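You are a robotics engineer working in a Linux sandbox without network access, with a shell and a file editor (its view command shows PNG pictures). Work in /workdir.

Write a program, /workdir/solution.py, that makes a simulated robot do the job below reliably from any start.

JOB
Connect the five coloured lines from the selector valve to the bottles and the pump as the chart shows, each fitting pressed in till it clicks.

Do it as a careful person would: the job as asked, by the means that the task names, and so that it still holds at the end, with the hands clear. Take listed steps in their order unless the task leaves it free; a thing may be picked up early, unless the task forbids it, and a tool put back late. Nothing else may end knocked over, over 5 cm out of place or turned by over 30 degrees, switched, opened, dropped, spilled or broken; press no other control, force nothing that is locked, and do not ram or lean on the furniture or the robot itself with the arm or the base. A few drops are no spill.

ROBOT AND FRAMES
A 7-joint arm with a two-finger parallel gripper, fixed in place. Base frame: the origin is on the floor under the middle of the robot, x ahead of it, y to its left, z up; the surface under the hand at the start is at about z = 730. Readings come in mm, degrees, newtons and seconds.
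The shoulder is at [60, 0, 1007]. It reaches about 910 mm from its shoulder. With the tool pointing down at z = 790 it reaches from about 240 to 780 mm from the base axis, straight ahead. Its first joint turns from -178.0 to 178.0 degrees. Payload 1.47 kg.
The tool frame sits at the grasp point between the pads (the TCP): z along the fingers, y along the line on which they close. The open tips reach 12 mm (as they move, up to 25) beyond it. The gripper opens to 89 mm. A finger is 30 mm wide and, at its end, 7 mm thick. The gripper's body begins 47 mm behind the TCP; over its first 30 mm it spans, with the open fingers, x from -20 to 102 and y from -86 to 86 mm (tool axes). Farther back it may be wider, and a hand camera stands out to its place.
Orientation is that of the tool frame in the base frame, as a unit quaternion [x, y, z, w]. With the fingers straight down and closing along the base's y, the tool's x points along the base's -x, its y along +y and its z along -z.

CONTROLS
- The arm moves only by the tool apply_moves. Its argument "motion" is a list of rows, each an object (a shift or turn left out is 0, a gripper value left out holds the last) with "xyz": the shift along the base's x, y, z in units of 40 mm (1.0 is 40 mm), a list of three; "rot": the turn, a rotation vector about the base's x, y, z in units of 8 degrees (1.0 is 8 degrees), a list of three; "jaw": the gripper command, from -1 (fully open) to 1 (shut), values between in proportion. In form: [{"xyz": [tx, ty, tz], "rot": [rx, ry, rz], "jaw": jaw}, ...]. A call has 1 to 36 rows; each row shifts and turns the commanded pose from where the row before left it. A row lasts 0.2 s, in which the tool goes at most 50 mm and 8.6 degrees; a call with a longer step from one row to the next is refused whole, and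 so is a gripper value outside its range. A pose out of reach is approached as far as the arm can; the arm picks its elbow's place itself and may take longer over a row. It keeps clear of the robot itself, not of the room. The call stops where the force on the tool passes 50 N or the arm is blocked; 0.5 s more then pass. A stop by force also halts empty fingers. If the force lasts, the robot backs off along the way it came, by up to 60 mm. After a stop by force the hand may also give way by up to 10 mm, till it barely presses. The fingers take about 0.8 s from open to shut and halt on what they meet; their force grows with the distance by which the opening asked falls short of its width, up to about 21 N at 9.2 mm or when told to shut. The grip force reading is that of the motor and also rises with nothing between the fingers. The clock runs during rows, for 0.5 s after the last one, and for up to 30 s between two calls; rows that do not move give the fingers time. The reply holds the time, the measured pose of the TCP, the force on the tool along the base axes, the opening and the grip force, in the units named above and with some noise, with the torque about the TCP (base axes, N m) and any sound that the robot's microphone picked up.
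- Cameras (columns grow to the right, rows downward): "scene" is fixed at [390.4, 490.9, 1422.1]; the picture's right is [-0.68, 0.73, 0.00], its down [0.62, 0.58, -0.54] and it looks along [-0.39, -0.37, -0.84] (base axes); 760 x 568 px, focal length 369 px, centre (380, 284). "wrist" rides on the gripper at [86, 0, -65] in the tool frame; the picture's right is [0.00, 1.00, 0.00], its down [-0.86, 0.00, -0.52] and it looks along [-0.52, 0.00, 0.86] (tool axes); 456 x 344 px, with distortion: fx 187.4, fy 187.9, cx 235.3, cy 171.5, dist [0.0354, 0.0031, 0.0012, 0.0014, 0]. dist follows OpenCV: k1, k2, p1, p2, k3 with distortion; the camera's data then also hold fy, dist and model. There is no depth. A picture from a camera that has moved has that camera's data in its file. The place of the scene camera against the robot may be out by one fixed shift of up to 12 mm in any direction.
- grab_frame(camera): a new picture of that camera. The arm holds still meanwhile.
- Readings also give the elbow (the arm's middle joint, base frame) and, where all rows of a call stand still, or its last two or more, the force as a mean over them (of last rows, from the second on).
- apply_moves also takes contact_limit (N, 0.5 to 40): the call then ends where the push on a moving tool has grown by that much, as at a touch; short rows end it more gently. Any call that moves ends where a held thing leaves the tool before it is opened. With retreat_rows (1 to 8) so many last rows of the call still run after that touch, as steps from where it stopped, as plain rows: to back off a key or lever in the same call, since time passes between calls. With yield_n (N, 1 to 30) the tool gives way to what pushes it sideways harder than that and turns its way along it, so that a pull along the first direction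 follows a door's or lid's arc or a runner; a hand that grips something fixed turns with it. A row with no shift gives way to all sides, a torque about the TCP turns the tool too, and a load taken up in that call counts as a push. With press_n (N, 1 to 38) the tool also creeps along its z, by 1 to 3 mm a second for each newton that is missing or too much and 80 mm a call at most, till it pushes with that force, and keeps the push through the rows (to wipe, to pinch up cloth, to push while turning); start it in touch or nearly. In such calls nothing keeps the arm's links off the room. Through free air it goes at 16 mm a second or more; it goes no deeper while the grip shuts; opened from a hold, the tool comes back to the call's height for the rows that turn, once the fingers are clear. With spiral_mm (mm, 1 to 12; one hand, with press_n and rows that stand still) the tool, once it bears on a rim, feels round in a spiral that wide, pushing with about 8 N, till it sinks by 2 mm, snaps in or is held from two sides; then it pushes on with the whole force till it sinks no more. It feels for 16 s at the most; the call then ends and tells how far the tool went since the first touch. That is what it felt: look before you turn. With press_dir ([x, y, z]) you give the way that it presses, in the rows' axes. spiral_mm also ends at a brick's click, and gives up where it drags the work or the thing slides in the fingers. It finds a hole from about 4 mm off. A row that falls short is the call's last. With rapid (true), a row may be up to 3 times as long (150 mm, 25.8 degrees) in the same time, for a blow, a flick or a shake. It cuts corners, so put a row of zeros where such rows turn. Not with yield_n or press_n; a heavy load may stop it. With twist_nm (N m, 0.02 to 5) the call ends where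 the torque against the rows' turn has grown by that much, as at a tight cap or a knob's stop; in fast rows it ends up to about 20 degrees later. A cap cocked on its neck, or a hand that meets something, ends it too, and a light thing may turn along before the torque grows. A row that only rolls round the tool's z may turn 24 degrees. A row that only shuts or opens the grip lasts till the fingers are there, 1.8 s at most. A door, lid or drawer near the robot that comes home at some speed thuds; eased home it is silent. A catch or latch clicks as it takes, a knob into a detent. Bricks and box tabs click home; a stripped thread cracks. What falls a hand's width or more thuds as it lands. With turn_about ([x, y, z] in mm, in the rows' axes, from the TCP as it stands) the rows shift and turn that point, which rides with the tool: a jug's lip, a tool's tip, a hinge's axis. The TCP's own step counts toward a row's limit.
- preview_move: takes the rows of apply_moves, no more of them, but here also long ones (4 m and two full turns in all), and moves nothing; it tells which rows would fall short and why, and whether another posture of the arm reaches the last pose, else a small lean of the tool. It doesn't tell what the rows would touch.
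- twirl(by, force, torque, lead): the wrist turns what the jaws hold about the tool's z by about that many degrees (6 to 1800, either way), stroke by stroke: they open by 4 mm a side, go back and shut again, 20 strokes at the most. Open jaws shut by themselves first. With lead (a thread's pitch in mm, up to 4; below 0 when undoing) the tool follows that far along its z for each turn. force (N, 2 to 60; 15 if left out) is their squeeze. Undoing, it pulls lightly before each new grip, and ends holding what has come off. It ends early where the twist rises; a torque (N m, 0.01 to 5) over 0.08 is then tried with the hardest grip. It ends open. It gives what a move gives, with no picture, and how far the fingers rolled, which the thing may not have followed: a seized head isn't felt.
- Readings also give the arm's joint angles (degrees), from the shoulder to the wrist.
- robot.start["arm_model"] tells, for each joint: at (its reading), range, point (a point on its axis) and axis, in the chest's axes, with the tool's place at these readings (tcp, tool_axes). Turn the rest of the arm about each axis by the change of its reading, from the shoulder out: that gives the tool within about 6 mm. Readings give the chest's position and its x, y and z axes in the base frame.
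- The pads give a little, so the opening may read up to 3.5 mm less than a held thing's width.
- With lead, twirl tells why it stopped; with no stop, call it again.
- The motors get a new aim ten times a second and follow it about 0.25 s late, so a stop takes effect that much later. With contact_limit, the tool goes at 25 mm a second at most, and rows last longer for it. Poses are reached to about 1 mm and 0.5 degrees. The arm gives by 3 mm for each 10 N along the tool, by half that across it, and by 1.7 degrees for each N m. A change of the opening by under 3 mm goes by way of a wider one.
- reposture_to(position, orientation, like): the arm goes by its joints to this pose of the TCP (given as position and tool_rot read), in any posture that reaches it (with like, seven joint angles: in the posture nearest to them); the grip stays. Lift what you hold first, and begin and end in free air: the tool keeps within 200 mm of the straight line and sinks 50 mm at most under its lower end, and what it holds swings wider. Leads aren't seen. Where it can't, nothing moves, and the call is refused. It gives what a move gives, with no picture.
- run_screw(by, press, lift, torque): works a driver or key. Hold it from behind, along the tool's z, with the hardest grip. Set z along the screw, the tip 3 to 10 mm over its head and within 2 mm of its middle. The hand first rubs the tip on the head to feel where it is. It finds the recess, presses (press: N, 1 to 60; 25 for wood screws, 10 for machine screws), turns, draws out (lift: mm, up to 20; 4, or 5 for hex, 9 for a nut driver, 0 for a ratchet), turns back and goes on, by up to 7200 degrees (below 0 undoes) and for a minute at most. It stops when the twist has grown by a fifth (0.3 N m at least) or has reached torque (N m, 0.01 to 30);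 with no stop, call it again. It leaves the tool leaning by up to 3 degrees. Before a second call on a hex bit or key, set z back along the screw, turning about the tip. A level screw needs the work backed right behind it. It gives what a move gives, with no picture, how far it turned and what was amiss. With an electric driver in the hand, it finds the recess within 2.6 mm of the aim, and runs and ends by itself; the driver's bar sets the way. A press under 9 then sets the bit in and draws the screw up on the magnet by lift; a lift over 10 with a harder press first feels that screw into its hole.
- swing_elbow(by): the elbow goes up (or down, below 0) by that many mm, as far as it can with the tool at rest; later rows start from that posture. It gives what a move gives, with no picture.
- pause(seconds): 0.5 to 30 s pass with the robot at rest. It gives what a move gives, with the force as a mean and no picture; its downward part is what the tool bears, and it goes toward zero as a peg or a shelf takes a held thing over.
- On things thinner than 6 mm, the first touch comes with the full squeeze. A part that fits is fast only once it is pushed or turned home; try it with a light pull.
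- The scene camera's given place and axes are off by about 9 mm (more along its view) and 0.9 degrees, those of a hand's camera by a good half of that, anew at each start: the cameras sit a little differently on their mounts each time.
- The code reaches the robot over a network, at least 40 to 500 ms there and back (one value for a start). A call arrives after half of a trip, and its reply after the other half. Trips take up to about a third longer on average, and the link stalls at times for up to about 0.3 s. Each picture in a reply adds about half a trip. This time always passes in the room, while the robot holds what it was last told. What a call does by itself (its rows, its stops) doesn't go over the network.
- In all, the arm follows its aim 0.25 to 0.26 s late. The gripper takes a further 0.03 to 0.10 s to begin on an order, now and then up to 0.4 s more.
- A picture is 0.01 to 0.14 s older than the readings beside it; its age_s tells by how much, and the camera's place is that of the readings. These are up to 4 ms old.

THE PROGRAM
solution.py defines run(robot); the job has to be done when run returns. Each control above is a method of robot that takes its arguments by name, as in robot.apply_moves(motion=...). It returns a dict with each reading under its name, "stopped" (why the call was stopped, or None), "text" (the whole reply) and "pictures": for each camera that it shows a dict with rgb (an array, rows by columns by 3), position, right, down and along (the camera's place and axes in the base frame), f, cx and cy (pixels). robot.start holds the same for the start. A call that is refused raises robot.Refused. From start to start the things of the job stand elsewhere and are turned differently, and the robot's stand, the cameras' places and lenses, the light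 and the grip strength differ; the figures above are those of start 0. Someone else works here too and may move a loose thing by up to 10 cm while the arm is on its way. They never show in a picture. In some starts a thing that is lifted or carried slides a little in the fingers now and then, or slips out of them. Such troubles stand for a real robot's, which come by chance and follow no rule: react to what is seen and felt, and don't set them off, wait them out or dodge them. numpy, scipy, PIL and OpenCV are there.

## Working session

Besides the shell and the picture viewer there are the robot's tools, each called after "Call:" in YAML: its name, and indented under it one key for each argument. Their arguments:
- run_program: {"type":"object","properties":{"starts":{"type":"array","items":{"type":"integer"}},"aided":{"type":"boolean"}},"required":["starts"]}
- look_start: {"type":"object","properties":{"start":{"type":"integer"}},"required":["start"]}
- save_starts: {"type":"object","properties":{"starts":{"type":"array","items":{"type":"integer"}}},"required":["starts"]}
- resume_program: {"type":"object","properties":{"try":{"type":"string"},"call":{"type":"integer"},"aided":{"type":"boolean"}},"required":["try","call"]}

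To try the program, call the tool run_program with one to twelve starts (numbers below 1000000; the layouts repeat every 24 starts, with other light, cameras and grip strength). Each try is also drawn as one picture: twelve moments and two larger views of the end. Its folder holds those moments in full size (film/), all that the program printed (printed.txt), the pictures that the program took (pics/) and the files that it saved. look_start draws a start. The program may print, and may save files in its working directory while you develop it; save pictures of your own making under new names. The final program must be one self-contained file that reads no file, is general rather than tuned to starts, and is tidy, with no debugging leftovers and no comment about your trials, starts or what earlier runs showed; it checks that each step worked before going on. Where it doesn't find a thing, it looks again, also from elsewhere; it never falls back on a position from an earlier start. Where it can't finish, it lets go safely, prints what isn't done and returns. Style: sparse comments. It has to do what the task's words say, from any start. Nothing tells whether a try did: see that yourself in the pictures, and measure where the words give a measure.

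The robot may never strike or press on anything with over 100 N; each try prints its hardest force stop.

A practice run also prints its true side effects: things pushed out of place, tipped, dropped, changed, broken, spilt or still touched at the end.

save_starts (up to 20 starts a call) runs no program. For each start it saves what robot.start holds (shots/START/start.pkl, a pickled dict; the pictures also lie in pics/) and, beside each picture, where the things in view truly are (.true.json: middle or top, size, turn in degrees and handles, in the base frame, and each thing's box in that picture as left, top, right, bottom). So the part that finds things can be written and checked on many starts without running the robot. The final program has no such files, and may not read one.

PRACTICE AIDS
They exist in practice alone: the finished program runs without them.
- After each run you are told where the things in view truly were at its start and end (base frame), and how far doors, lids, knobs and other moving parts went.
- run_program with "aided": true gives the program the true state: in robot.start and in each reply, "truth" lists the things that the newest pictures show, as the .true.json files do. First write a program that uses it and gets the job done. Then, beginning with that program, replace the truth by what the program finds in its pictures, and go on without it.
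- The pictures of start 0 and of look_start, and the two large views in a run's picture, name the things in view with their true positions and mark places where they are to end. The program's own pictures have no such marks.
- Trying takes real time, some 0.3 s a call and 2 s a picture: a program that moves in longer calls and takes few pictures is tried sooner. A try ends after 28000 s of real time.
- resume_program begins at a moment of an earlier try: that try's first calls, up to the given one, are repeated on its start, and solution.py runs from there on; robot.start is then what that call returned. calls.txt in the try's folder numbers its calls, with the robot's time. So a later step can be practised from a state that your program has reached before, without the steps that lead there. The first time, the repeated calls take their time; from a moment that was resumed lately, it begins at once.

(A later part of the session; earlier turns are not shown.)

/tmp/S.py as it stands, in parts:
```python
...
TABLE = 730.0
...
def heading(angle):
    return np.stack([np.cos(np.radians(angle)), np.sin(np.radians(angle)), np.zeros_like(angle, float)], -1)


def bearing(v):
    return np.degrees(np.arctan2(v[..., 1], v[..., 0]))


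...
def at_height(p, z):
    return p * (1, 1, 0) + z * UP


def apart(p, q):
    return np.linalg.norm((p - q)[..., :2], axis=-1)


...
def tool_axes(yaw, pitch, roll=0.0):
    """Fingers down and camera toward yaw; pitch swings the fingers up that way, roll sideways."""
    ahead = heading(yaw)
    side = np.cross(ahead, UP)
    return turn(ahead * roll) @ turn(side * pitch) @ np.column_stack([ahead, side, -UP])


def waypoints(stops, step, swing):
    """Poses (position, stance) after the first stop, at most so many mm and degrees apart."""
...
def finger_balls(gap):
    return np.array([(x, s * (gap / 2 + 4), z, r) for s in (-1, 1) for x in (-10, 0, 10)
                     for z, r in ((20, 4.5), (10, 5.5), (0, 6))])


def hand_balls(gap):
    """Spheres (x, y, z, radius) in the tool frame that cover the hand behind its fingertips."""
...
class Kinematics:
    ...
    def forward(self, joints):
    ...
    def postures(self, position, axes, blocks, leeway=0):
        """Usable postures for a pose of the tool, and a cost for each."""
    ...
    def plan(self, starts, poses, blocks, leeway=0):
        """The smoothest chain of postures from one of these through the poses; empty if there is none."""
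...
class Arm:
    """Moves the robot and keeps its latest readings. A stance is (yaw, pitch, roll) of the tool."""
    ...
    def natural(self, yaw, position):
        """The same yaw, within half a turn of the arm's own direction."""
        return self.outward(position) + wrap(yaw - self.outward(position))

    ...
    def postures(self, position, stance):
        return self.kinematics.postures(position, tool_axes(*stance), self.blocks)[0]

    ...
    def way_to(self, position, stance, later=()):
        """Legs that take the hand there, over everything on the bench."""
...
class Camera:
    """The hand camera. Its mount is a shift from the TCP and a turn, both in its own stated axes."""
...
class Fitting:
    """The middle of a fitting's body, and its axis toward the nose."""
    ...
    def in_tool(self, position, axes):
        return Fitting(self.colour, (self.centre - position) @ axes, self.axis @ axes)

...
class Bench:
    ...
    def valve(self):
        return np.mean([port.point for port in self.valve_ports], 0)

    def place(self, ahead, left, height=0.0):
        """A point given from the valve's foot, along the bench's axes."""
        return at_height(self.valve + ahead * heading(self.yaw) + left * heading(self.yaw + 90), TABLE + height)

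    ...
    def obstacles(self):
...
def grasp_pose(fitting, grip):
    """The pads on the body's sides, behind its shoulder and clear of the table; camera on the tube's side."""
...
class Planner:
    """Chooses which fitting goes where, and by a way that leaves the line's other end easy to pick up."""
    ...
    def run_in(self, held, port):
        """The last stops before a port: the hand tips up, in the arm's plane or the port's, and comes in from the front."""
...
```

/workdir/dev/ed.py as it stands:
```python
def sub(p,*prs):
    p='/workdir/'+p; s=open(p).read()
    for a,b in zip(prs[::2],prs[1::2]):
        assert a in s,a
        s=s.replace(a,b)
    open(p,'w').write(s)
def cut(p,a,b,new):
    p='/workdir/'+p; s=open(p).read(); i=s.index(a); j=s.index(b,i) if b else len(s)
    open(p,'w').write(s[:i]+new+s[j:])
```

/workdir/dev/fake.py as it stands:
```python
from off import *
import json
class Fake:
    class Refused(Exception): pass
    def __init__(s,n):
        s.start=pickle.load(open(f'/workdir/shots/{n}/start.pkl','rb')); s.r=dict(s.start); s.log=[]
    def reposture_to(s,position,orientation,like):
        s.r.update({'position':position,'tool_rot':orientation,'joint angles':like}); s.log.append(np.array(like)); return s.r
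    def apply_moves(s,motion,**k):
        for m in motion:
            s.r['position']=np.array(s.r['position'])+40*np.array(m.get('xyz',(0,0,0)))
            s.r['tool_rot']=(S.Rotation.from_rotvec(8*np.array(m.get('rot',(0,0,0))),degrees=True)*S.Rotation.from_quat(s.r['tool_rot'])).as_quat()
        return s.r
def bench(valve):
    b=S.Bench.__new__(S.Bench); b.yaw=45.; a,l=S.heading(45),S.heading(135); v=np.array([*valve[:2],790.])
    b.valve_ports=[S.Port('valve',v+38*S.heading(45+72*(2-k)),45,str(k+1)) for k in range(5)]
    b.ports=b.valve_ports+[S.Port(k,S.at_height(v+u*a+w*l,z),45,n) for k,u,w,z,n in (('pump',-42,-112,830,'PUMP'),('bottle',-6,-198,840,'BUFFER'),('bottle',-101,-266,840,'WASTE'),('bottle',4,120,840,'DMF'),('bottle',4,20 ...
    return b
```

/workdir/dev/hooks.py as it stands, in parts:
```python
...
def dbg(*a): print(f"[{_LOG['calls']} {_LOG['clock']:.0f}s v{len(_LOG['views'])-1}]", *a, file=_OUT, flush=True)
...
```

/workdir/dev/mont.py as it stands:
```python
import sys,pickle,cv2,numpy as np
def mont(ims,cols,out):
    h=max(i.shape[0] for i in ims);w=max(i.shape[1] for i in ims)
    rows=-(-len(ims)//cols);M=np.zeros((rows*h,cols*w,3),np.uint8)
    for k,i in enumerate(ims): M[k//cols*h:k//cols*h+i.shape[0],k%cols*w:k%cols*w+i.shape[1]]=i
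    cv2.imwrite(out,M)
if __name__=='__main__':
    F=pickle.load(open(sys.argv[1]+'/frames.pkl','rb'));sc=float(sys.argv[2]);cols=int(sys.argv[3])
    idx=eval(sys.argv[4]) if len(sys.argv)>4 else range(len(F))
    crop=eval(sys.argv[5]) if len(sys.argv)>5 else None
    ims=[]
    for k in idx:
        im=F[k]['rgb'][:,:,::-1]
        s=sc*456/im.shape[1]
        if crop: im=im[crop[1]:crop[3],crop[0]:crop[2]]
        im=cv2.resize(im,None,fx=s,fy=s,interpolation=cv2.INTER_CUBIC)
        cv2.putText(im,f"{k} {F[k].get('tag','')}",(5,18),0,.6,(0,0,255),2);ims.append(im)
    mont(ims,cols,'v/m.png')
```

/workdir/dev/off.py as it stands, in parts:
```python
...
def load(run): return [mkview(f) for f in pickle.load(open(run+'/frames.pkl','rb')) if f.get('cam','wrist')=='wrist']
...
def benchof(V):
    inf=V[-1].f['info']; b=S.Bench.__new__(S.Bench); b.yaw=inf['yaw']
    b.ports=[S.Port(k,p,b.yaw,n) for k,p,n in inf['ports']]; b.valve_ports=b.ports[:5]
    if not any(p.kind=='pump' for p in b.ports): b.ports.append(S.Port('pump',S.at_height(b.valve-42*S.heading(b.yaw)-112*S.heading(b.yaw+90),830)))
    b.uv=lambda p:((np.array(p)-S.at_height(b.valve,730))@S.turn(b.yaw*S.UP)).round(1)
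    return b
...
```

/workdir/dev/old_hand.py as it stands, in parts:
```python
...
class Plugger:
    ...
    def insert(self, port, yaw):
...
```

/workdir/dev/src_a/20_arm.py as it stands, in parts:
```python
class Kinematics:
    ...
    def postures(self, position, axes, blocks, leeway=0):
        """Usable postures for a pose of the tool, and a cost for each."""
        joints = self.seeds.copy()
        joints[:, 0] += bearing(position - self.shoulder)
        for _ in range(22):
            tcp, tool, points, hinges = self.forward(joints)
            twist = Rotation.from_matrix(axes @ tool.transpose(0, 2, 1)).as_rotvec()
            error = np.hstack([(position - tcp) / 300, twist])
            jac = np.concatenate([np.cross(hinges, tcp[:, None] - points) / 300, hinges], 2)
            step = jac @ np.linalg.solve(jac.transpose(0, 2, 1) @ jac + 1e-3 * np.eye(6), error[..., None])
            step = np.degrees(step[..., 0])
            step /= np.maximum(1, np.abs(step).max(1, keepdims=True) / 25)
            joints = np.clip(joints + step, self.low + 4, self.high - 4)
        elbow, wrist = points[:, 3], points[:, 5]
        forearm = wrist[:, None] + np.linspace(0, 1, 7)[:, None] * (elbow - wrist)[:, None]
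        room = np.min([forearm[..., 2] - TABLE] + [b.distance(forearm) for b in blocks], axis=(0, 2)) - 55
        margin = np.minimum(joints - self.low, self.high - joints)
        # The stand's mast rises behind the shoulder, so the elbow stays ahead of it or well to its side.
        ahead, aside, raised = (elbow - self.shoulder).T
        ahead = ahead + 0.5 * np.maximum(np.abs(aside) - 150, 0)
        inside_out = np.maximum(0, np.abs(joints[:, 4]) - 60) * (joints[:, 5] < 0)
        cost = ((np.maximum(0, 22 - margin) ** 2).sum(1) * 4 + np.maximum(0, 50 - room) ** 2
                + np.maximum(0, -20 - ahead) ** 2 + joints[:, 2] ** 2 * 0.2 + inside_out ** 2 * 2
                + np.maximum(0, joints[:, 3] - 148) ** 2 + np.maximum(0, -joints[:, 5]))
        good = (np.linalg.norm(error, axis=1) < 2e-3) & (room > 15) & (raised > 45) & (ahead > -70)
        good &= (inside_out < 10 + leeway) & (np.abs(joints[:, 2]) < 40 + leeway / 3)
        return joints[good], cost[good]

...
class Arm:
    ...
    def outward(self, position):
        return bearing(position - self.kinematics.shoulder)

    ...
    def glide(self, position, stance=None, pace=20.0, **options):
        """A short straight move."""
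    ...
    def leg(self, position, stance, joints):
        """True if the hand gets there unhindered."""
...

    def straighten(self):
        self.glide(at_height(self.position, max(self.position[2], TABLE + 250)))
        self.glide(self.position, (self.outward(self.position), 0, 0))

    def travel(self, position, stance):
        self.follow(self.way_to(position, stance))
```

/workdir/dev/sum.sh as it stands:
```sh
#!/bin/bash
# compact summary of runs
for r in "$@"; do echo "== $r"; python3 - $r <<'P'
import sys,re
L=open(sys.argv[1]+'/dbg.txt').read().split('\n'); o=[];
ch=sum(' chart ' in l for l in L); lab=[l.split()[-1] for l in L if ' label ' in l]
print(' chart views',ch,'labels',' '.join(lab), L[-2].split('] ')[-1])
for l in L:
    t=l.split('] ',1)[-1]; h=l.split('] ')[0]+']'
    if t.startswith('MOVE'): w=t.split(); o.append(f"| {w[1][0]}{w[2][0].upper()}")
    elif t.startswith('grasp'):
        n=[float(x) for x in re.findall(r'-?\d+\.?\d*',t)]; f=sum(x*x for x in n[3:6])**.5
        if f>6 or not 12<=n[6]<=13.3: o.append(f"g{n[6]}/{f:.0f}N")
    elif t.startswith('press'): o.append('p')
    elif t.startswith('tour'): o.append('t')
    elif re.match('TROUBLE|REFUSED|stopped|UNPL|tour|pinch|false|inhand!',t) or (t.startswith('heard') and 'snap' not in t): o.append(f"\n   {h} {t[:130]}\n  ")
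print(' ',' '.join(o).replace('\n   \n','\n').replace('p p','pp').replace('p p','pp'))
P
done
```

Call:
run_program:
  starts: [4120,4121,4122,4123,4124,4125,4126,4127]

```text
start 4120: the program ran to its end; ended at 1551 s after 1102 calls; force stops 0; side effects: none; picture: runs/056_start4120/film.png
truly, at the start (base frame, mm): red line middle [124.0, 334.0, 732.0]; red fitting middle [-19.0, 474.0, 736.0], turned 46.0 degrees; red fitting middle [267.0, 195.0, 736.0], turned 46.0 degrees; white line middle [186.0, 345.0, 732.0]; white fitting middle [47.0, 489.0, 736.0], turned 44.0 degrees; white fitting middle [325.0, 201.0, 736.0], turned 44.0 degrees; yellow line middle [163.0, 426.0, 732.0]; yellow fitting middle [22.0, 568.0, 736.0], turned 45.0 degrees; yellow fitting middle [304.0, 285.0, 736.0], turned 45.0 degrees; blue line middle [207.0, 445.0, 732.0]; blue fitting middle [66.0, 586.0, 736.0], turned 45.0 degrees; blue fitting middle [349.0, 303.0, 736.0], turned 45.0 degrees; green line middle [233.0, 484.0, 732.0]; green fitting middle [95.0, 629.0, 736.0], turned 44.0 degrees; green fitting middle [371.0, 339.0, 736.0], turned 44.0 degrees
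truly, at the end (base frame, mm): red line middle [301.0, 578.0, 854.0]; red fitting middle [225.0, 614.0, 850.0], turned 67.0 degrees; red fitting middle [290.0, 560.0, 800.0], turned -119.0 degrees; white line middle [357.0, 524.0, 859.0]; white fitting middle [334.0, 554.0, 800.0], turned 53.0 degrees; white fitting middle [357.0, 418.0, 840.0], turned -156.0 degrees; yellow line middle [425.0, 391.0, 863.0]; yellow fitting middle [342.0, 510.0, 800.0], turned -6.0 degrees; yellow fitting middle [424.0, 268.0, 850.0], turned 177.0 degrees; blue line middle [213.0, 615.0, 817.0]; blue fitting middle [165.0, 674.0, 850.0], turned 68.0 degrees; blue fitting middle [270.0, 521.0, 800.0], turned -66.0 degrees; green line middle [371.0, 401.0, 841.0]; green fitting middle [302.0, 489.0, 800.0], turned 130.0 degrees; green fitting middle [443.0, 383.0, 850.0], turned -125.0 degrees; manifold cover middle [46.0, 831.0, 739.0], turned -45.0 degrees
All five lines are connected.

start 4121: the program ran to its end; ended at 1363 s after 1056 calls; force stops 0; side effects: none; picture: runs/056_start4121/film.png
truly, at the start (base frame, mm): red line middle [258.0, 400.0, 733.0]; red fitting middle [99.0, 518.0, 736.0], turned 51.0 degrees; red fitting middle [423.0, 289.0, 736.0], turned 52.0 degrees; white line middle [217.0, 463.0, 732.0]; white fitting middle [72.0, 600.0, 736.0], turned 46.0 degrees; white fitting middle [357.0, 321.0, 736.0], turned 42.0 degrees; yellow line middle [247.0, 489.0, 732.0]; yellow fitting middle [107.0, 631.0, 736.0], turned 45.0 degrees; yellow fitting middle [388.0, 347.0, 736.0], turned 45.0 degrees; blue line middle [278.0, 515.0, 732.0]; blue fitting middle [136.0, 657.0, 736.0], turned 45.0 degrees; blue fitting middle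 [419.0, 374.0, 736.0], turned 45.0 degrees; green line middle [292.0, 561.0, 732.0]; green fitting middle [146.0, 698.0, 736.0], turned 47.0 degrees; green fitting middle [437.0, 424.0, 736.0], turned 47.0 degrees
truly, at the end (base frame, mm): red line middle [395.0, 675.0, 868.0]; red fitting middle [296.0, 685.0, 850.0], turned 68.0 degrees; red fitting middle [361.0, 632.0, 800.0], turned -164.0 degrees; white line middle [409.0, 592.0, 846.0]; white fitting middle [405.0, 624.0, 800.0], turned 68.0 degrees; white fitting middle [428.0, 489.0, 840.0], turned -140.0 degrees; yellow line middle [446.0, 457.0, 828.0]; yellow fitting middle [412.0, 580.0, 800.0], turned 54.0 degrees; yellow fitting middle [494.0, 339.0, 850.0], turned -79.0 degrees; blue line middle [284.0, 686.0, 820.0]; blue fitting middle [236.0, 745.0, 850.0], turned 67.0 degrees; blue fitting middle [341.0, 592.0, 800.0], turned -36.0 degrees; green line middle [462.0, 510.0, 861.0]; green fitting middle [514.0, 453.0, 850.0], turned 60.0 degrees; green fitting middle [372.0, 560.0, 800.0], turned -133.0 degrees; manifold cover middle [117.0, 902.0, 739.0], turned -45.0 degrees
All five lines are connected.

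start 4122: the program ran to its end; ended at 1750 s after 1135 calls; force stops 0; side effects: none; picture: runs/056_start4122/film.png
truly, at the start (base frame, mm): red line middle [99.0, 486.0, 733.0]; red fitting middle [217.0, 333.0, 736.0], turned 28.0 degrees; white line middle [142.0, 425.0, 732.0]; white fitting middle [288.0, 294.0, 736.0], turned 37.0 degrees; yellow line middle [153.0, 508.0, 732.0]; yellow fitting middle [288.0, 361.0, 736.0], turned 43.0 degrees; blue line middle [172.0, 551.0, 732.0]; blue fitting middle [313.0, 409.0, 736.0], turned 45.0 degrees; green line middle [193.0, 591.0, 732.0]; green fitting middle [334.0, 449.0, 736.0], turned 45.0 degrees; tip rack middle [605.0, 315.0, 757.0], turned -45.0 degrees
truly, at the end (base frame, mm): red line middle [290.0, 707.0, 868.0]; red fitting middle [190.0, 720.0, 850.0], turned 66.0 degrees; red fitting middle [255.0, 667.0, 800.0], turned -113.0 degrees; white line middle [367.0, 620.0, 878.0]; white fitting middle [299.0, 660.0, 800.0], turned 23.0 degrees; white fitting middle [322.0, 524.0, 840.0], turned -133.0 degrees; yellow line middle [393.0, 506.0, 861.0]; yellow fitting middle [306.0, 615.0, 800.0], turned 54.0 degrees; yellow fitting middle [388.0, 374.0, 850.0], turned -161.0 degrees; blue line middle [182.0, 715.0, 817.0]; blue fitting middle [130.0, 781.0, 850.0], turned 67.0 degrees; blue fitting middle [235.0, 627.0, 800.0], turned -74.0 degrees; green line middle [306.0, 516.0, 879.0]; green fitting middle [266.0, 595.0, 800.0], turned 149.0 degrees; green fitting middle [407.0, 489.0, 850.0], turned -123.0 degrees; line chart middle [520.0, 698.0, 863.0], turned -51.0 degrees
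green line: the fingers missed the line
All five lines are connected.

start 4123: the program ran to its end; ended at 1506 s after 1092 calls; force stops 0; side effects: none; picture: runs/056_start4123/film.png
truly, at the start (base frame, mm): red line middle [206.0, 280.0, 732.0]; red fitting middle [71.0, 427.0, 736.0], turned 43.0 degrees; red fitting middle [341.0, 132.0, 736.0], turned 42.0 degrees; white line middle [162.0, 366.0, 732.0]; white fitting middle [20.0, 507.0, 736.0], turned 45.0 degrees; white fitting middle [304.0, 224.0, 736.0], turned 45.0 degrees; yellow line middle [210.0, 378.0, 732.0]; yellow fitting middle [70.0, 520.0, 736.0], turned 46.0 degrees; yellow fitting middle [331.0, 221.0, 736.0], turned 30.0 degrees; blue line middle [278.0, 351.0, 732.0]; blue fitting middle [157.0, 509.0, 736.0], turned 37.0 degrees; blue fitting middle [398.0, 190.0, 736.0], turned 33.0 degrees; green line middle [276.0, 438.0, 732.0]; green fitting middle [146.0, 590.0, 736.0], turned 40.0 degrees; green fitting middle [405.0, 285.0, 736.0], turned 40.0 degrees; tip rack middle [675.0, 173.0, 757.0], turned -45.0 degrees
truly, at the end (base frame, mm): red line middle [360.0, 558.0, 876.0]; red fitting middle [261.0, 579.0, 850.0], turned 60.0 degrees; red fitting middle [326.0, 525.0, 800.0], turned -132.0 degrees; white line middle [389.0, 421.0, 802.0]; white fitting middle [393.0, 383.0, 840.0], turned 18.0 degrees; white fitting middle [370.0, 518.0, 800.0], turned -11.0 degrees; yellow line middle [440.0, 367.0, 902.0]; yellow fitting middle [377.0, 474.0, 800.0], turned -5.0 degrees; yellow fitting middle [459.0, 232.0, 850.0], turned -79.0 degrees; blue line middle [252.0, 574.0, 817.0]; blue fitting middle [201.0, 639.0, 850.0], turned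 68.0 degrees; blue fitting middle [305.0, 486.0, 800.0], turned -102.0 degrees; green line middle [429.0, 366.0, 836.0]; green fitting middle [337.0, 454.0, 800.0], turned 175.0 degrees; green fitting middle [479.0, 347.0, 850.0], turned -134.0 degrees; manifold cover middle [81.0, 795.0, 739.0], turned -45.0 degrees
All five lines are connected.

start 4124: the program ran to its end; ended at 1803 s after 1040 calls; force stops 0; side effects: none; picture: runs/056_start4124/film.png
truly, at the start (base frame, mm): red line middle [103.0, 443.0, 732.0]; red fitting middle [-42.0, 581.0, 736.0], turned 46.0 degrees; red fitting middle [248.0, 305.0, 736.0], turned 46.0 degrees; white line middle [156.0, 462.0, 732.0]; white fitting middle [15.0, 603.0, 736.0], turned 45.0 degrees; white fitting middle [295.0, 320.0, 736.0], turned 44.0 degrees; yellow line middle [200.0, 419.0, 734.0]; yellow fitting middle [85.0, 581.0, 736.0], turned -144.0 degrees; yellow fitting middle [324.0, 262.0, 736.0], turned 38.0 degrees; blue line middle [200.0, 499.0, 732.0]; blue fitting middle [61.0, 643.0, 736.0], turned 44.0 degrees; blue fitting middle [338.0, 355.0, 736.0], turned 44.0 degrees; green line middle [232.0, 549.0, 732.0]; green fitting middle [83.0, 682.0, 736.0], turned 48.0 degrees; green fitting middle [382.0, 417.0, 736.0], turned 48.0 degrees; tip rack middle [640.0, 279.0, 757.0], turned -45.0 degrees
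truly, at the end (base frame, mm): red line middle [302.0, 649.0, 853.0]; red fitting middle [226.0, 685.0, 850.0], turned 69.0 degrees; red fitting middle [290.0, 631.0, 800.0], turned -120.0 degrees; white line middle [394.0, 586.0, 891.0]; white fitting middle [334.0, 624.0, 800.0], turned 54.0 degrees; white fitting middle [357.0, 489.0, 840.0], turned -140.0 degrees; yellow line middle [392.0, 448.0, 841.0]; yellow fitting middle [341.0, 580.0, 800.0], turned -37.0 degrees; yellow fitting middle [424.0, 339.0, 850.0], turned -123.0 degrees; blue line middle [216.0, 683.0, 821.0]; blue fitting middle [165.0, 745.0, 850.0], turned 67.0 degrees; blue fitting middle [270.0, 592.0, 800.0], turned -81.0 degrees; green line middle [381.0, 489.0, 836.0]; green fitting middle [444.0, 453.0, 850.0], turned 62.0 degrees; green fitting middle [302.0, 560.0, 800.0], turned 92.0 degrees; manifold cover middle [46.0, 902.0, 739.0], turned -45.0 degrees
All five lines are connected.

start 4125: the program ran to its end; ended at 1405 s after 872 calls; force stops 0; side effects: none; picture: runs/056_start4125/film.png
truly, at the start (base frame, mm): red line middle [208.0, 331.0, 732.0]; red fitting middle [65.0, 471.0, 736.0], turned 45.0 degrees; red fitting middle [350.0, 191.0, 736.0], turned 45.0 degrees; white line middle [253.0, 343.0, 732.0]; white fitting middle [106.0, 478.0, 736.0], turned 51.0 degrees; white fitting middle [393.0, 200.0, 736.0], turned 43.0 degrees; yellow line middle [217.0, 411.0, 732.0]; yellow fitting middle [61.0, 537.0, 736.0], turned 56.0 degrees; yellow fitting middle [369.0, 280.0, 736.0], turned 50.0 degrees; blue line middle [296.0, 381.0, 732.0]; blue fitting middle [169.0, 536.0, 736.0], turned 39.0 degrees; blue fitting middle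 [422.0, 226.0, 736.0], turned 38.0 degrees; green line middle [293.0, 478.0, 732.0]; green fitting middle [147.0, 614.0, 736.0], turned 47.0 degrees; green fitting middle [440.0, 342.0, 736.0], turned 47.0 degrees; tip rack middle [711.0, 209.0, 757.0], turned -45.0 degrees
truly, at the end (base frame, mm): red line middle [394.0, 591.0, 883.0]; red fitting middle [296.0, 614.0, 850.0], turned 60.0 degrees; red fitting middle [361.0, 560.0, 800.0], turned -121.0 degrees; white line middle [404.0, 487.0, 823.0]; white fitting middle [405.0, 554.0, 800.0], turned 1.0 degrees; white fitting middle [428.0, 418.0, 840.0], turned -155.0 degrees; yellow line middle [450.0, 400.0, 909.0]; yellow fitting middle [412.0, 509.0, 800.0], turned 39.0 degrees; yellow fitting middle [494.0, 268.0, 850.0], turned -75.0 degrees; blue line middle [286.0, 609.0, 816.0]; blue fitting middle [236.0, 674.0, 850.0], turned 68.0 degrees; blue fitting middle [341.0, 521.0, 800.0], turned -96.0 degrees; green line middle [423.0, 344.0, 793.0]; green fitting middle [307.0, 210.0, 736.0], turned -28.0 degrees; green fitting middle [514.0, 383.0, 850.0], turned -124.0 degrees; tip rack middle [711.0, 209.0, 757.0], turned -45.0 degrees
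Stopped: the arm cannot get to where it sees the bench
Not connected: the green line(s).

start 4126: the program ran to its end; ended at 1667 s after 1135 calls; force stops 0; side effects: none; picture: runs/056_start4126/film.png
truly, at the start (base frame, mm): red line middle [80.0, 473.0, 732.0]; red fitting middle [-56.0, 620.0, 736.0], turned 43.0 degrees; red fitting middle [215.0, 326.0, 736.0], turned 43.0 degrees; white line middle [119.0, 498.0, 732.0]; white fitting middle [-22.0, 640.0, 736.0], turned 45.0 degrees; white fitting middle [261.0, 357.0, 736.0], turned 45.0 degrees; yellow line middle [137.0, 533.0, 732.0]; yellow fitting middle [-4.0, 675.0, 736.0], turned 45.0 degrees; yellow fitting middle [279.0, 392.0, 736.0], turned 45.0 degrees; blue line middle [172.0, 551.0, 732.0]; blue fitting middle [30.0, 692.0, 736.0], turned 45.0 degrees; blue fitting middle [313.0, 409.0, 736.0], turned 45.0 degrees; green line middle [202.0, 584.0, 732.0]; green fitting middle [63.0, 727.0, 736.0], turned 44.0 degrees; green fitting middle [342.0, 440.0, 736.0], turned 44.0 degrees
truly, at the end (base frame, mm): red line middle [266.0, 684.0, 851.0]; red fitting middle [190.0, 720.0, 850.0], turned 68.0 degrees; red fitting middle [255.0, 667.0, 800.0], turned -112.0 degrees; white line middle [351.0, 629.0, 893.0]; white fitting middle [299.0, 660.0, 800.0], turned 53.0 degrees; white fitting middle [322.0, 524.0, 840.0], turned -134.0 degrees; yellow line middle [394.0, 509.0, 862.0]; yellow fitting middle [306.0, 616.0, 800.0], turned 54.0 degrees; yellow fitting middle [388.0, 374.0, 850.0], turned -162.0 degrees; blue line middle [176.0, 719.0, 814.0]; blue fitting middle [130.0, 781.0, 850.0], turned 68.0 degrees; blue fitting middle [235.0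, 627.0, 800.0], turned 16.0 degrees; green line middle [360.0, 553.0, 867.0]; green fitting middle [266.0, 595.0, 800.0], turned -29.0 degrees; green fitting middle [408.0, 488.0, 850.0], turned -123.0 degrees; line chart middle [501.0, 669.0, 863.0], turned -55.0 degrees
All five lines are connected.

start 4127: the program ran to its end; ended at 2314 s after 1329 calls; force stops 0; side effects: none; picture: runs/056_start4127/film.png
truly, at the start (base frame, mm): red line middle [158.0, 440.0, 734.0]; red fitting middle [-8.0, 548.0, 736.0], turned 51.0 degrees; red fitting middle [326.0, 333.0, 736.0], turned 54.0 degrees; white line middle [108.0, 467.0, 732.0]; white fitting middle [-29.0, 613.0, 736.0], turned 45.0 degrees; white fitting middle [243.0, 320.0, 736.0], turned 43.0 degrees; yellow line middle [165.0, 441.0, 732.0]; yellow fitting middle [48.0, 603.0, 736.0], turned 38.0 degrees; yellow fitting middle [288.0, 283.0, 736.0], turned 42.0 degrees; blue line middle [148.0, 532.0, 732.0]; blue fitting middle [18.0, 683.0, 736.0], turned 41.0 degrees; blue fitting middle [279.0, 380.0, 736.0], turned 41.0 degrees; green line middle [183.0, 573.0, 732.0]; green fitting middle [46.0, 718.0, 736.0], turned 43.0 degrees; green fitting middle [320.0, 427.0, 736.0], turned 43.0 degrees
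truly, at the end (base frame, mm): red line middle [286.0, 720.0, 870.0]; red fitting middle [190.0, 720.0, 850.0], turned 67.0 degrees; red fitting middle [255.0, 667.0, 800.0], turned -68.0 degrees; white line middle [274.0, 585.0, 819.0]; white fitting middle [299.0, 659.0, 801.0], turned -113.0 degrees; white fitting middle [322.0, 524.0, 840.0], turned -133.0 degrees; yellow line middle [340.0, 488.0, 835.0]; yellow fitting middle [306.0, 615.0, 800.0], turned 54.0 degrees; yellow fitting middle [388.0, 374.0, 850.0], turned -161.0 degrees; blue line middle [182.0, 706.0, 817.0]; blue fitting middle [130.0, 781.0, 850.0], turned 67.0 degrees; blue fitting middle [235.0, 627.0, 800.0], turned -75.0 degrees; green line middle [354.0, 526.0, 825.0]; green fitting middle [266.0, 595.0, 800.0], turned -30.0 degrees; green fitting middle [408.0, 489.0, 850.0], turned -127.0 degrees; line chart middle [577.0, 695.0, 863.0], turned -38.0 degrees
All five lines are connected.
```

```bash
cd /workdir && dev/sum.sh runs/056_* | cut -c1-260
```

```text
== runs/056_start4120
 chart views 1 labels 0.87 0.83 0.92 0.97 0.92 real time 1644 cpu 112 MB 405
  | yB p | y4 g12.9/9N p | wP p | w3 p | rB p | r2 p | bB p | b1 p | gB 
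   [868 1248s v74] REFUSED reposture_to it found no way there; nothing moved
   p 
   [967 1382s v86] pinch 8 66 [410.4  161.67 755.2 ] [114.57   0.     0.  ] 2.5 [-0.18 -0.1  -0.12] True
   | g5 p
== runs/056_start4121
 chart views 1 labels 0.92 0.88 0.96 0.91 0.89 real time 1576 cpu 97 MB 400
  | yB p t t t | y4 p | rB p | r2 p | wP p | w3 p | bB p | b1 p | gB p | g5 p
== runs/056_start4122
 chart views 1 labels 0.91 0.89 0.99 0.95 0.91 real time 1702 cpu 121 MB 387
  | yB p | y4 p | rB p | r2 g12.8/7N p | wP p | w3 p | bB p | b1 p | gB p t 
   [942 1476s v85] pinch 8 47 [337.45 409.59 761.9 ] [-77.72  20.     0.  ] 0.3 [-0.1  -0.3   0.05] False
   [942 1476s v85] TROUBLE the fingers missed the line
   t 
   [1002 1558s v95] pinch 8 51 [329.12 435.14 755.2 ] [-85.8   0.    0. ] 2.8 [0.   0.12 0.22] False
   | g5 p t
== runs/056_start4123
 chart views 4 labels 0.91 0.87 0.96 0.91 0.89 real time 1553 cpu 113 MB 408
  | rB g12.9/11N p | r2 g13.7/0N p | wP p 
   [436 590s v47] pinch 2 66 [322.14 185.91 758.65] [-89.17  20.     0.  ] 12.6 [ 0.03  0.09 -0.01] True
   | w3 g13.6/1N p | yB p t t t | y4 p | bB p | b1 p | gB p | g5 p
== runs/056_start4124
 chart views 1 labels 0.87 0.86 0.95 0.88 0.84 real time 1729 cpu 106 MB 399
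  | yB pp | y4 p | wP p | w3 p | rB pp | r2 p | bB p | b1 p | gB pp | g5 p
== runs/056_start4125
 chart views 1 labels 0.93 0.89 0.97 0.94 0.92 real time 1480 cpu 105 MB 304
  | wP p | w3 p | rB p | r2 p | yB g12.8/10N p t t t | y4 p | bB p | b1 p | gB p t t t t t t
== runs/056_start4126
 chart views 4 labels 0.92 0.89 0.94 0.97 0.95 real time 1780 cpu 109 MB 377
  | yB p | y4 p | wP p | w3 p 
   [422 616s v43] heard pop
   [426 622s v43] TROUBLE clear port [-23.97 -14.47   0.  ] [23.97 14.47  0.  ]
   p | rB p | r2 p | bB p | b1 p | gB p | g5 p t
== runs/056_start4127
 chart views 1 labels 0.88 0.85 0.96 0.91 0.87 real time 2482 cpu 152 MB 403
  | wP p t 
   [229 392s v29] pinch 22 65 [148.46 554.94 769.67] [1.56 0.   0.  ] 2.5 [-0.09  0.16 -0.09] True
   t 
   [291 495s v40] pinch 20 66 [131.29 569.88 768.34] [-0.98  0.    0.  ] 2.4 [-0.03  0.04  0.11] True
   t 
   [354 597s v51] pinch 24 66 [155.39 575.93 777.65] [-1.56  0.    0.  ] 2.3 [-0.09  0.4  -0.25] True
   t 
   [422 708s v62] pinch 16 70 [106.5  537.94 769.93] [14.26  0.    0.  ] 2.7 [-0.18 -0.13 -0.13] False
   | w3 g13.0/10N p | yB p | y4 p | rB p | r2 p | bB p | b1 p | gB p | g5 p t
```

```bash
cd /workdir && grep -A30 "MOVE green bottle" runs/056_start4125/dbg.txt | cut -c1-150; python3 - <<'E'
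import pickle
N=pickle.load(open('runs/056_start4125/log.pkl','rb'))['notes']
for n in [n for n in N if n[1].startswith('repo')][-8:]+N[-5:]: print(n[0],n[1][:5],n[3],n[4],n[6])
st=pickle.load(open('shots/21/start.pkl','rb')); print(st['arm_model']['range'])
E
cat dev/off.py | head -40
```

```text
[805 1285s v71] MOVE green bottle grip (4, -6) hi [-290, 0, 390] via [-215, -210, 220] front [-115, -171, 161] yaw -14
[818 1307s v73] close 0.84 [ 0.19 -0.59  0.03] 0
[818 1307s v73] fresh 0.82 [ 0.06 -0.26  0.08] 0 0
[820 1313s v73] touch [-0.09 -0.29 -0.41] [ 0.05 -0.18  0.04]
[821 1314s v73] grasp [-0.09 -0.29 -0.41] [-0.15  0.15 -0.25] 12.9
[841 1347s v74] posture [ 82.  48. -28. 151.  28. -90.  26.] [126.2, 92.6, -65.1, 158.3, 22.8, -64.9, 84.7]
[853 1367s v75] heard snap
[853 1367s v75] press -0.7/1.0 1.2/2.2 2.5/4.2 3.1/4.6 3.9/6.3 4.7/8.5 5.4/10.1 8.7/9.2 [0.14 0.05] 12.9
[856 1372s v75] pull [ 0.74  0.36 -5.03] 0.1
[862 1382s v75] home [ 0.5   0.71 11.96] -0.8
[869 1395s v75] tour (array([324.58, 262.09, 730.  ]), 360, np.float64(44.87442906507556), 20) the arm has no way there
[869 1395s v75] tour (array([225.83, 375.44, 730.  ]), 385, np.float64(44.87442906507556), 5) the arm has no way there
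[869 1395s v75] tour (array([112.91, 474.68, 730.  ]), 360, np.float64(44.87442906507556), 20) the arm has no way there
[871 1403s v75] tour (array([324.58, 262.09, 730.  ]), 360, np.float64(44.87442906507556), 20) the arm has no way there
[871 1403s v75] tour (array([225.83, 375.44, 730.  ]), 385, np.float64(44.87442906507556), 5) the arm has no way there
[871 1403s v75] tour (array([112.91, 474.68, 730.  ]), 360, np.float64(44.87442906507556), 20) the arm has no way there
[872 1405s v75] real time 1480 cpu 105 MB 304
834 repos [322.9, 249.9, 992.8] [-1.0, 0.5, -0.4] [57.8, -22.3, -12.6, 134.2, -5.0, 67.6, 3.5]
835 repos [373.6, 225.6, 949.4] [0.0, 0.1, -0.2] [53.6, -15.4, -16.8, 135.2, -5.1, 59.7, 3.9]
836 repos [394.7, 275.7, 919.8] [0.1, 0.0, -0.6] [54.7, -11.9, -15.1, 141.4, -5.1, 37.5, 4.4]
837 repos [417.3, 325.3, 890.2] [0.2, 0.1, 0.6] [56.1, -3.1, -14.2, 144.8, -3.0, 13.1, 2.5]
838 repos [417.5, 324.1, 890.4] [-0.7, -0.2, -0.6] [56.6, -1.4, -13.7, 156.1, 2.6, -16.5, -2.4]
839 repos [417.1, 325.3, 890.6] [-0.1, 0.1, -0.2] [55.3, 11.2, -13.5, 160.7, -2.0, -49.6, 3.4]
840 repos [417.3, 324.9, 891.1] [0.0, -0.4, -0.3] [69.7, 29.3, -22.1, 158.3, 9.9, -75.6, 11.8]
841 repos [416.9, 325.1, 890.6] [-0.6, 0.4, 0.4] [126.2, 92.6, -65.1, 158.3, 22.8, -64.9, 84.7]
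868 apply [482.9, 365.2, 860.4] [0.49, -0.11, 1.19] [114.7, 98.2, -66.9, 141.6, 22.7, -60.8, 84.0]
869 apply [443.6, 341.1, 866.1] [0.12, 0.03, -0.04] [121.4, 96.4, -63.8, 150.8, 24.8, -63.0, 84.2]
870 apply [443.3, 341.5, 979.4] [0.04, 0.19, -0.12] [122.8, 81.4, -84.8, 156.8, 1.5, -64.3, 81.1]
871 apply [443.3, 341.4, 979.8] [-0.1, 0.08, 0.66] [68.0, 58.3, -75.1, 57.2, -124.1, -95.5, 151.4]
872 apply [443.3, 341.4, 979.8] [-0.07, -0.31, -0.07] [68.0, 58.3, -75.1, 57.3, -124.1, -95.4, 151.4]
[[-175.0, 175.0], [-116.0, 118.0], [-175.0, 175.0], [-3.0, 181.0], [-175.0, 175.0], [-95.0, 178.0], [-175.0, 175.0]]
import pickle,glob,types,sys,os,numpy as np,cv2
sys.path.insert(0,'/workdir/dev')
from mont import mont
np.set_printoptions(precision=2,suppress=True,linewidth=170)
S=types.ModuleType('S');sys.modules['S']=S
S.dbg=lambda *a:None
src=''.join(open(f).read() for f in sorted(glob.glob('/workdir/src/*.py')))
open('/tmp/S.py','w').write(src)
exec(compile(src,'/tmp/S.py','exec'),S.__dict__)
NS=types.SimpleNamespace
def mkview(f,cam=None):
    st=np.column_stack([f[k] for k in ('right','down','along')])
    nom=np.concatenate([(f['position']-f['p'])@st,np.zeros(3)])
    cam=cam or NS(mount=f.get('mount',nom),nominal=f.get('nominal',nom))
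    cam.arm=NS(position=f['p'],axes=f['R'],opening=f['opening'])
    v=S.View(cam,f);v.f=f;return v
def load(run): return [mkview(f) for f in pickle.load(open(run+'/frames.pkl','rb')) if f.get('cam','wrist')=='wrist']
def shot(s):
    d=pickle.load(open(f'/workdir/shots/{s}/start.pkl','rb'))
    return mkview(dict(d['pictures']['wrist'],p=np.array(d['position']),R=S.Rotation.from_quat(d['tool_rot']).as_matrix(),opening=d['opening']))
def bgr(x): return np.clip(x,0,255).astype(np.uint8)[:,:,::-1].copy()
def uv(p): return np.array([(p[0]+p[1])/2**.5,(p[1]-p[0])/2**.5,p[2]])
def benchof(V):
    inf=V[-1].f['info']; b=S.Bench.__new__(S.Bench); b.yaw=inf['yaw']
    b.ports=[S.Port(k,p,b.yaw,n) for k,p,n in inf['ports']]; b.valve_ports=b.ports[:5]
    if not any(p.kind=='pump' for p in b.ports): b.ports.append(S.Port('pump',S.at_height(b.valve-42*S.heading(b.yaw)-112*S.heading(b.yaw+90),830)))
    b.uv=lambda p:((np.array(p)-S.at_height(b.valve,730))@S.turn(b.yaw*S.UP)).round(1)
    return b
def draw(views,sets,sc=1,cols=3):
    ims=[]
    for v in views:
        im=cv2.resize(bgr(v.rgb),None,fx=sc,fy=sc)
        for P,c in sets:
            if len(P):
                for q in v.project(np.array(P)): cv2.circle(im,tuple(((q+.5)*sc).astype(int).tolist()),1,c,-1)
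        ims.append(im)
    mont(ims,cols,'v/m.png')
def rounds(V):
    R={}
    for k,v in enumerate(V):
```

```bash
cd /workdir && grep -H "\] posture" runs/0[345]*/dbg.txt | cut -c6-170 | tail -12; grep -c REFUSED runs/0[45]*/dbg.txt | grep -v ":0"; python3 - <<'E'
import pickle,glob,numpy as np
J=[]
for r in glob.glob('runs/0[45]*/log.pkl'):
    N=pickle.load(open(r,'rb'))['notes']
    J+= [(n[6][5],n[1][:4],r[5:19],n[0]) for n in N]
for k in ('repo','appl'):
    a=np.array([j[0] for j in J if j[1]==k]); print(k,len(a),np.histogram(a,[-100,-94,-92,-90,-88,-86,-84,-82,-80,-75])[0])
print(sorted(j for j in J if j[1]=='repo')[:8])
E
cat dev/why.py | head -30; cat dev/rp.py | head -30
```

```text
055_start4119/dbg.txt:[652 863s v55] posture [ 89.  -1.   3. 118. -19.  50.  59.] [74.3, -0.9, 18.0, 118.3, -18.5, 50.4, 58.1]
055_start4119/dbg.txt:[878 1171s v75] posture [ 58.  37. -10. 155.   1. -91.   6.] [85.7, 45.0, -38.1, 154.9, 3.1, -90.3, 26.7]
056_start4120/dbg.txt:[188 258s v23] posture [ 72.   0. -13. 125.  23.  61.  65.] [84.3, 0.8, -26.0, 124.9, 22.8, 61.1, 65.2]
056_start4120/dbg.txt:[298 419s v32] posture [ 85.   1.  -4. 137. -58.  49. 120.] [71.0, 1.0, 9.6, 137.0, -58.5, 49.4, 120.6]
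056_start4121/dbg.txt:[882 1148s v74] posture [ 51.  37.  -5. 146.   0. -84.   3.] [74.3, 41.9, -29.6, 146.4, 1.3, -83.2, 19.7]
056_start4124/dbg.txt:[138 228s v18] posture [ 77.  -1.  -5. 137. -55.  53. 121.] [64.4, -1.1, 6.9, 137.3, -54.8, 52.8, 120.5]
056_start4124/dbg.txt:[815 1423s v68] posture [ 91.   4.   3. 115. -16.  46.  44.] [77.8, 3.9, 15.8, 114.9, -17.0, 45.8, 44.5]
056_start4124/dbg.txt:[1008 1758s v82] posture [ 82.   2.   4. 121.  -0.  38.   0.] [69.7, 1.8, 16.8, 120.7, -1.1, 37.7, 1.0]
056_start4124/dbg.txt:[1009 1760s v82] posture [ 87.   2.   3. 119.  -9.  40.  23.] [71.7, 2.1, 18.1, 119.0, -9.7, 40.3, 23.5]
056_start4125/dbg.txt:[841 1347s v74] posture [ 82.  48. -28. 151.  28. -90.  26.] [126.2, 92.6, -65.1, 158.3, 22.8, -64.9, 84.7]
056_start4126/dbg.txt:[968 1433s v78] posture [ 70.  37. -11. 152.   1. -88.   6.] [104.0, 50.0, -46.1, 152.5, 3.2, -88.2, 34.7]
056_start4127/dbg.txt:[1147 1999s v118] posture [ 70.  37. -11. 152.   1. -88.   7.] [104.1, 49.7, -46.0, 152.2, 3.2, -87.3, 34.2]
runs/044_start4015/dbg.txt:2
runs/044_start5001/dbg.txt:2
runs/047_start4035/dbg.txt:1
runs/049_start4107/dbg.txt:1
runs/056_start4120/dbg.txt:1
repo 17933 [  0   0  15   6  11  12  22  47 262]
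appl 19269 [  2   1   0   0  12  30   9  78 557]
[(-91.3, 'repo', '055_start4112/', 912), (-91.1, 'repo', '047_start4035/', 984), (-91.0, 'repo', '044_start5001/', 1150), (-90.9, 'repo', '044_start4012/', 896), (-90.9, 'repo', '056_start4122/', 888), (-90.8, 'repo', '049_start4107/', 939), (-90.6, 'repo', '047_start4040/', 991), (-90.6, 'repo', '055_start4113/', 908)]
from rp import *
for a in sys.argv[1:]:
  r,n=a.split(':'); job,vs=setup(glob.glob('runs/'+r.replace('_','_start'))[0],int(n)); pl,b=job.planner,job.bench; sv=pl.survey; arm=job.arm
  print('==',a)
  for c in job.next_lines():
   for f in sv.fittings[c]:
    body=f.centre+np.outer((-12,-6,0,6),f.axis)
    print(c,b.uv(f.centre),round(S.wrap(S.bearing(f.axis)-b.yaw)),'cover',round(float(sv.cover(c,body+6.5*S.UP)),2),'hang',round(sv.hanging.beside(body).min()))
    for p,q in itertools.permutations(job.ports(c)):
        if p.plugged: continue
        G=S.LOW_GRIPS if p.kind=='valve' else S.HIGH_GRIPS
        g,_=pl.grasp(f,G)
        print('  ',p.name,'rooms',[round(min(pl.room(x+S.UP*h,s,sv.clutter(f)) for h in (0,30,60,100))) for x,s in [S.grasp_pose(f,g) for g in G]],'bare',[round(min(pl.room(x+S.UP*h,s) for h in (0,30,60,100))) for x,s in [S.grasp_pose(f,g) for g in G]],g)
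        if g is None: continue
        x,s=S.grasp_pose(f,g); s[0]=arm.natural(s[0],x); held=f.in_tool(x,S.tool_axes(*s))
        P=arm.postures(x,s)
        print('      rel yaw',round(s[0]-arm.outward(x)),'run_in',len(pl.run_in(held,p)),'postures',len(P),P[:1].round(),'move',pl.move(f,p,q) is not None)
# replay the planner on recorded overview rounds: rp.py run:round ...
from fake import *
import time,itertools,re
def setup(r,n):
    V=load(r); b=benchof(V); R=rounds(V); vs=[V[k] for k in R[n]]; s=int(r.split('start')[-1])
    for p in b.ports:
        v=b.uv(p.point)[1]; p.colour=dict(zip('12345','blue red white yellow green'.split())).get(p.name) or min(((-265,'yellow'),(-198,'green'),(-112,'white'),(120,'red'),(205,'blue')),key=lambda t:abs(t[0]-v))[1]
    last=None
    for l in open(r+'/dbg.txt'):
        if int(l[1:].split()[0])>vs[0].f['call']: break
        m=re.search(r'MOVE (\w+) (\w+)',l)
        if m: last=[p for p in b.ports if (p.colour,p.name)==m.groups()][0]
        if '] home' in l: last.plugged=True
    b.blocks=b.obstacles(); arm=S.Arm(Fake(s if os.path.exists(f'shots/{s}') else s%24)); arm.blocks=b.blocks+[S.Block(p.point,p.point[2]+30,6.5) for p in b.ports if p.plugged]
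    pl=S.Planner(arm,b,S.Survey([V[k] for k in R[0]],b,dict.fromkeys(S.COLOURS,2)))
    job=S.Job.__new__(S.Job); job.arm=arm; job.bench=b; job.planner=pl; job.setbacks=dict.fromkeys(S.COLOURS,0); job.tried=[]; job.misses=[]
    pl.survey=S.Survey(vs,b,{c:sum(not p.plugged for p in job.ports(c)) for c in job.open_lines()})
    return job,vs
if __name__=='__main__':
  for a in sys.argv[1:]:
    r,n=a.split(':'); job,vs=setup(glob.glob('runs/'+r.replace('_','_start'))[0],int(n)); pl,b=job.planner,job.bench; U=lambda p:b.uv(p).round().astype(int).tolist(); t=time.time()
    ms=[pl.move(f,p,q) for c in job.next_lines() for f in pl.survey.fittings[c] for p,q in itertools.permutations(job.ports(c)) if not p.plugged]
    print(a,[(c[0],U(f.centre)[:2]) for c in job.next_lines() for f in pl.survey.fittings[c]],round(time.time()-t,1))
    for m in sorted(filter(None,ms),key=lambda m:m.cost)[:3]: print('   ',m.fitting.colour,U(m.fitting.centre)[1],m.port.name,m.grip,round(m.cost),U(m.stops[1][0]),U(m.stops[2][0]))
    if not any(ms):
        job.look_over=lambda w:pl.survey; job.hand=NS(fetch=lambda way,p,anc,spot,h:print('    fetch',U(way[0]),len(way),p[0],U(p[1]),p[2]-(45,0,0),U(spot),h))
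        try: job.bring_out(job.next_lines()[0])
        except S.Trouble as e: print('   ',e)
```

```bash
cd /workdir && cat > dev/t_margin.py <<'E'
from rp import *
seen=set()
for r in sorted(glob.glob('runs/05[56]_*'))+['runs/049_start4110']:
    V=pickle.load(open(r+'/log.pkl','rb'))['info']; key=tuple((np.mean([p for k,p,n in V['ports'][:5]],0)[:2]/17.7).round())
    if key in seen: continue
    seen.add(key)
    if len(seen)%2!=int(sys.argv[1]): continue
    b=benchof([NS(f=dict(info=V))]); b.blocks=b.obstacles(); s=int(r.split('start')[-1]); arm=S.Arm(Fake(s%24)); arm.blocks=b.blocks
    pl=S.Planner.__new__(S.Planner); pl.arm,pl.bench=arm,b; pl.balls=np.vstack([S.finger_balls(S.AJAR),S.hand_balls(S.AJAR)])
    low=arm.kinematics.low.copy(); o=[]
    for p in b.ports:
        for g in ([(15,0)] if p.kind=='valve' else [(16,0),(4,0),(4,-6)]):
            f=S.Fitting('red',np.array([200,400,736.5]),S.heading(0.)); x,st=S.grasp_pose(f,g); held=f.in_tool(x,S.tool_axes(*st)); res=[]
            for extra in (0,9):
                arm.kinematics.low=low+extra*(np.arange(7)==5)
                ri=pl.run_in(held,p)
                if not ri: res.append(None); continue
                ch=arm.kinematics.plan(arm.postures(*ri[0]),[(q,S.tool_axes(*t)) for q,t in S.waypoints(ri,90,20)],arm.blocks)
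                res.append((round(min(c[5] for c in ch)),round(float(S.apart(ri[0][0],ri[-1][0])))))
                if res[0] and res[0][0]>-81: break
            if len(res)>1: o.append(f"{p.name[0]}{round(b.uv(p.point)[1])}{g}:{res[0]}>{res[1]}".replace(' ',''))
    print(s,b.valve[:2].round(),' '.join(o),flush=True)
E
(timeout 550 python3 dev/t_margin.py 0 > /tmp/m0 2>&1 &  timeout 550 python3 dev/t_margin.py 1 > /tmp/m1 2>&1; wait); cat /tmp/m0 /tmp/m1 | cut -c1-420
```

```text
4113 [307. 597.] 4-36(15,0):(-85,90)>(42,90)
4115 [378. 527.] 236(15,0):(-81,90)>(-81,90) b-198(16,0):(-88,90)>(35,90) b205(4,-6):(-81,90)>(-81,90)
4117 [378. 598.] 122(15,0):(-83,90)>(43,90) b-198(4,0):(-90,90)>(41,90) p-112(16,0):(-82,90)>(-82,90)
4119 [343. 562.] 4-36(15,0):(-90,90)>(43,90) b-198(16,0):(-83,90)>(33,90) b120(4,0):(-86,90)>(44,90) b120(4,-6):(-87,90)>(44,90)
4123 [343. 492.] 30(15,0):(-84,90)>(-79,90) 236(15,0):(-89,90)>(-72,90) b205(4,0):(-86,90)>(40,90)
4112 [272. 633.] 5-22(15,0):(-85,90)>(40,90) b-198(16,0):(-88,90)>(36,90)
4114 [413. 562.] 122(15,0):(-89,90)>(42,90) 5-22(15,0):(-84,90)>(39,90) p-112(16,0):(-89,90)>(36,90)
4116 [202. 633.] 122(15,0):(-88,90)>(43,90) 4-36(15,0):(-89,90)>(42,90)
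4118 [272. 562.] 30(15,0):(-90,90)>(43,90) 236(15,0):(-81,90)>(-81,90) b120(4,0):(-86,90)>(41,90) b120(4,-6):(-86,90)>(40,90) b205(4,0):(-82,90)>(-81,90) b205(4,-6):(-82,90)>(-81,90)
4120 [308. 527.] 30(15,0):(-87,90)>(39,90) 236(15,0):(-85,90)>(-71,90) b205(4,0):(-83,90)>(-82,90) b205(4,-6):(-83,90)>(-82,90)
```

```bash
cd /workdir && cat > /tmp/t.py <<'E'
import sys; sys.path.insert(0,'dev')
from rp import *
r='runs/056_start4125'; L=pickle.load(open(r+'/log.pkl','rb')); b=benchof([NS(f=dict(info=L['info']))]); b.blocks=b.obstacles(); arm=S.Arm(Fake(21)); arm.blocks=b.blocks; K=arm.kinematics
cam=S.Camera(arm)
J=np.array([[121.4,96.4,-63.8,150.8,24.8,-63,84.2],[126.2, 92.6, -65.1, 158.3, 22.8, -64.9, 84.7],[104,50,-46.1,152.5,3.2,-88.2,34.7],[68.0, 58.3, -75.1, 57.2, -124.1, -95.5, 151.4]])
tcp,tool,pts,_=K.forward(J); print('tcp',tcp.round(),'elbow',pts[:,3].round(),'wrist',pts[:,5].round())
x,y,z=tool[0].T; arm.position=tcp[0]; arm.stance=np.array([arm.natural(S.bearing(y)+90,tcp[0]),np.degrees(np.arctan2(x[2],-z[2])),0.]); print(arm.stance)
for h in (0,54,114,170):
    P,c=K.postures(tcp[0]+h*S.UP,tool[0],b.blocks,15); print(h,len(P),P[c.argsort()[:2]].round())
goal=b.place(-215,0)-S.tool_axes(b.yaw,5)@(cam.place+cam.sight*385)
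P,c=K.postures(tcp[0],tool[0],b.blocks,15)
for j in [J[0]]+list(P[c.argsort()[:40:10]]):
    arm.joints=j; print(j.round(),len(arm.way_to(goal,(b.yaw,5,0))))
n=f=0
for r in glob.glob('runs/05[56]*/log.pkl'):
    N=pickle.load(open(r,'rb'))['notes']; N={n[0]:n for n in N}
    for l in open(r[:-7]+'dbg.txt'):
        if '] home' in l: n+=1; f+=N[int(l[1:].split()[0])][6][5]>0
print(n,f)
E
python3 /tmp/t.py
```

```text
tcp [[444. 341. 866.]
 [417. 326. 891.]
 [311. 429. 895.]
 [443. 342. 980.]] elbow [[ -50.  271.  951.]
 [ -74.  264.  972.]
 [  37.  250. 1167.]
 [ 203.  219. 1149.]] wrist [[ 271.  149.  877.]
 [ 245.  133.  901.]
 [ 221.  188.  875.]
 [ 516.  358. 1227.]]
[30.85 85.78  0.  ]
0 15 [[ 91.  60. -39. 145.  29. -83.  37.]
 [ 87.  58. -35. 145.  28. -85.  33.]]
54 30 [[ 94.  48. -44. 150.  24. -80.  31.]
 [ 88.  45. -38. 150.  23. -81.  26.]]
114 57 [[ 65.  23. -14. 152.  21. -79.   3.]
 [ 64.  23. -13. 152.  21. -79.   2.]]
170 56 [[ 53.  10.   0. 154.  24. -71.  -7.]
 [ 52.  10.   1. 154.  24. -71.  -7.]]
[121.  96. -64. 151.  25. -63.  84.] 0
[ 91.  60. -39. 145.  29. -83.  37.] 8
[ 76.  53. -25. 144.  26. -89.  23.] 8
159 44
```

```bash
cd /workdir && python3 - <<'E'
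import sys; sys.path.insert(0,'dev')
from ed import *
p='src/20_arm.py'
cut(p,'    def straighten(self):','    def travel(self','''    def straighten(self):
        """Rises clear of the bench, and goes by the joints to an easy posture with the fingers down."""
        position = at_height(self.position, max(self.position[2], TABLE + 290))
        self.glide(position)
        for stance in (self.stance, np.array([self.outward(position), 0, 0])):
            joints, cost = self.kinematics.postures(position, tool_axes(*stance), self.blocks)
            if len(joints):
                self.leg(position, stance, joints[(cost + ((joints - self.joints) ** 2).sum(1)).argmin()])
            dbg('TROUBLE straighten', len(joints), self.position, self.joints)

''')
sub(p,'''        good &= (inside_out < 10 + leeway) & (np.abs(joints[:, 2]) < 40 + leeway / 3)
''','''        good &= (inside_out < 10 + leeway) & (np.abs(joints[:, 2]) < 40 + leeway / 3) & (margin[:, 5] > 11 - leeway / 2)
''')
E
python3 dev/t_job.py runs/056_start4125 869 1
```

```text
(no output)
```

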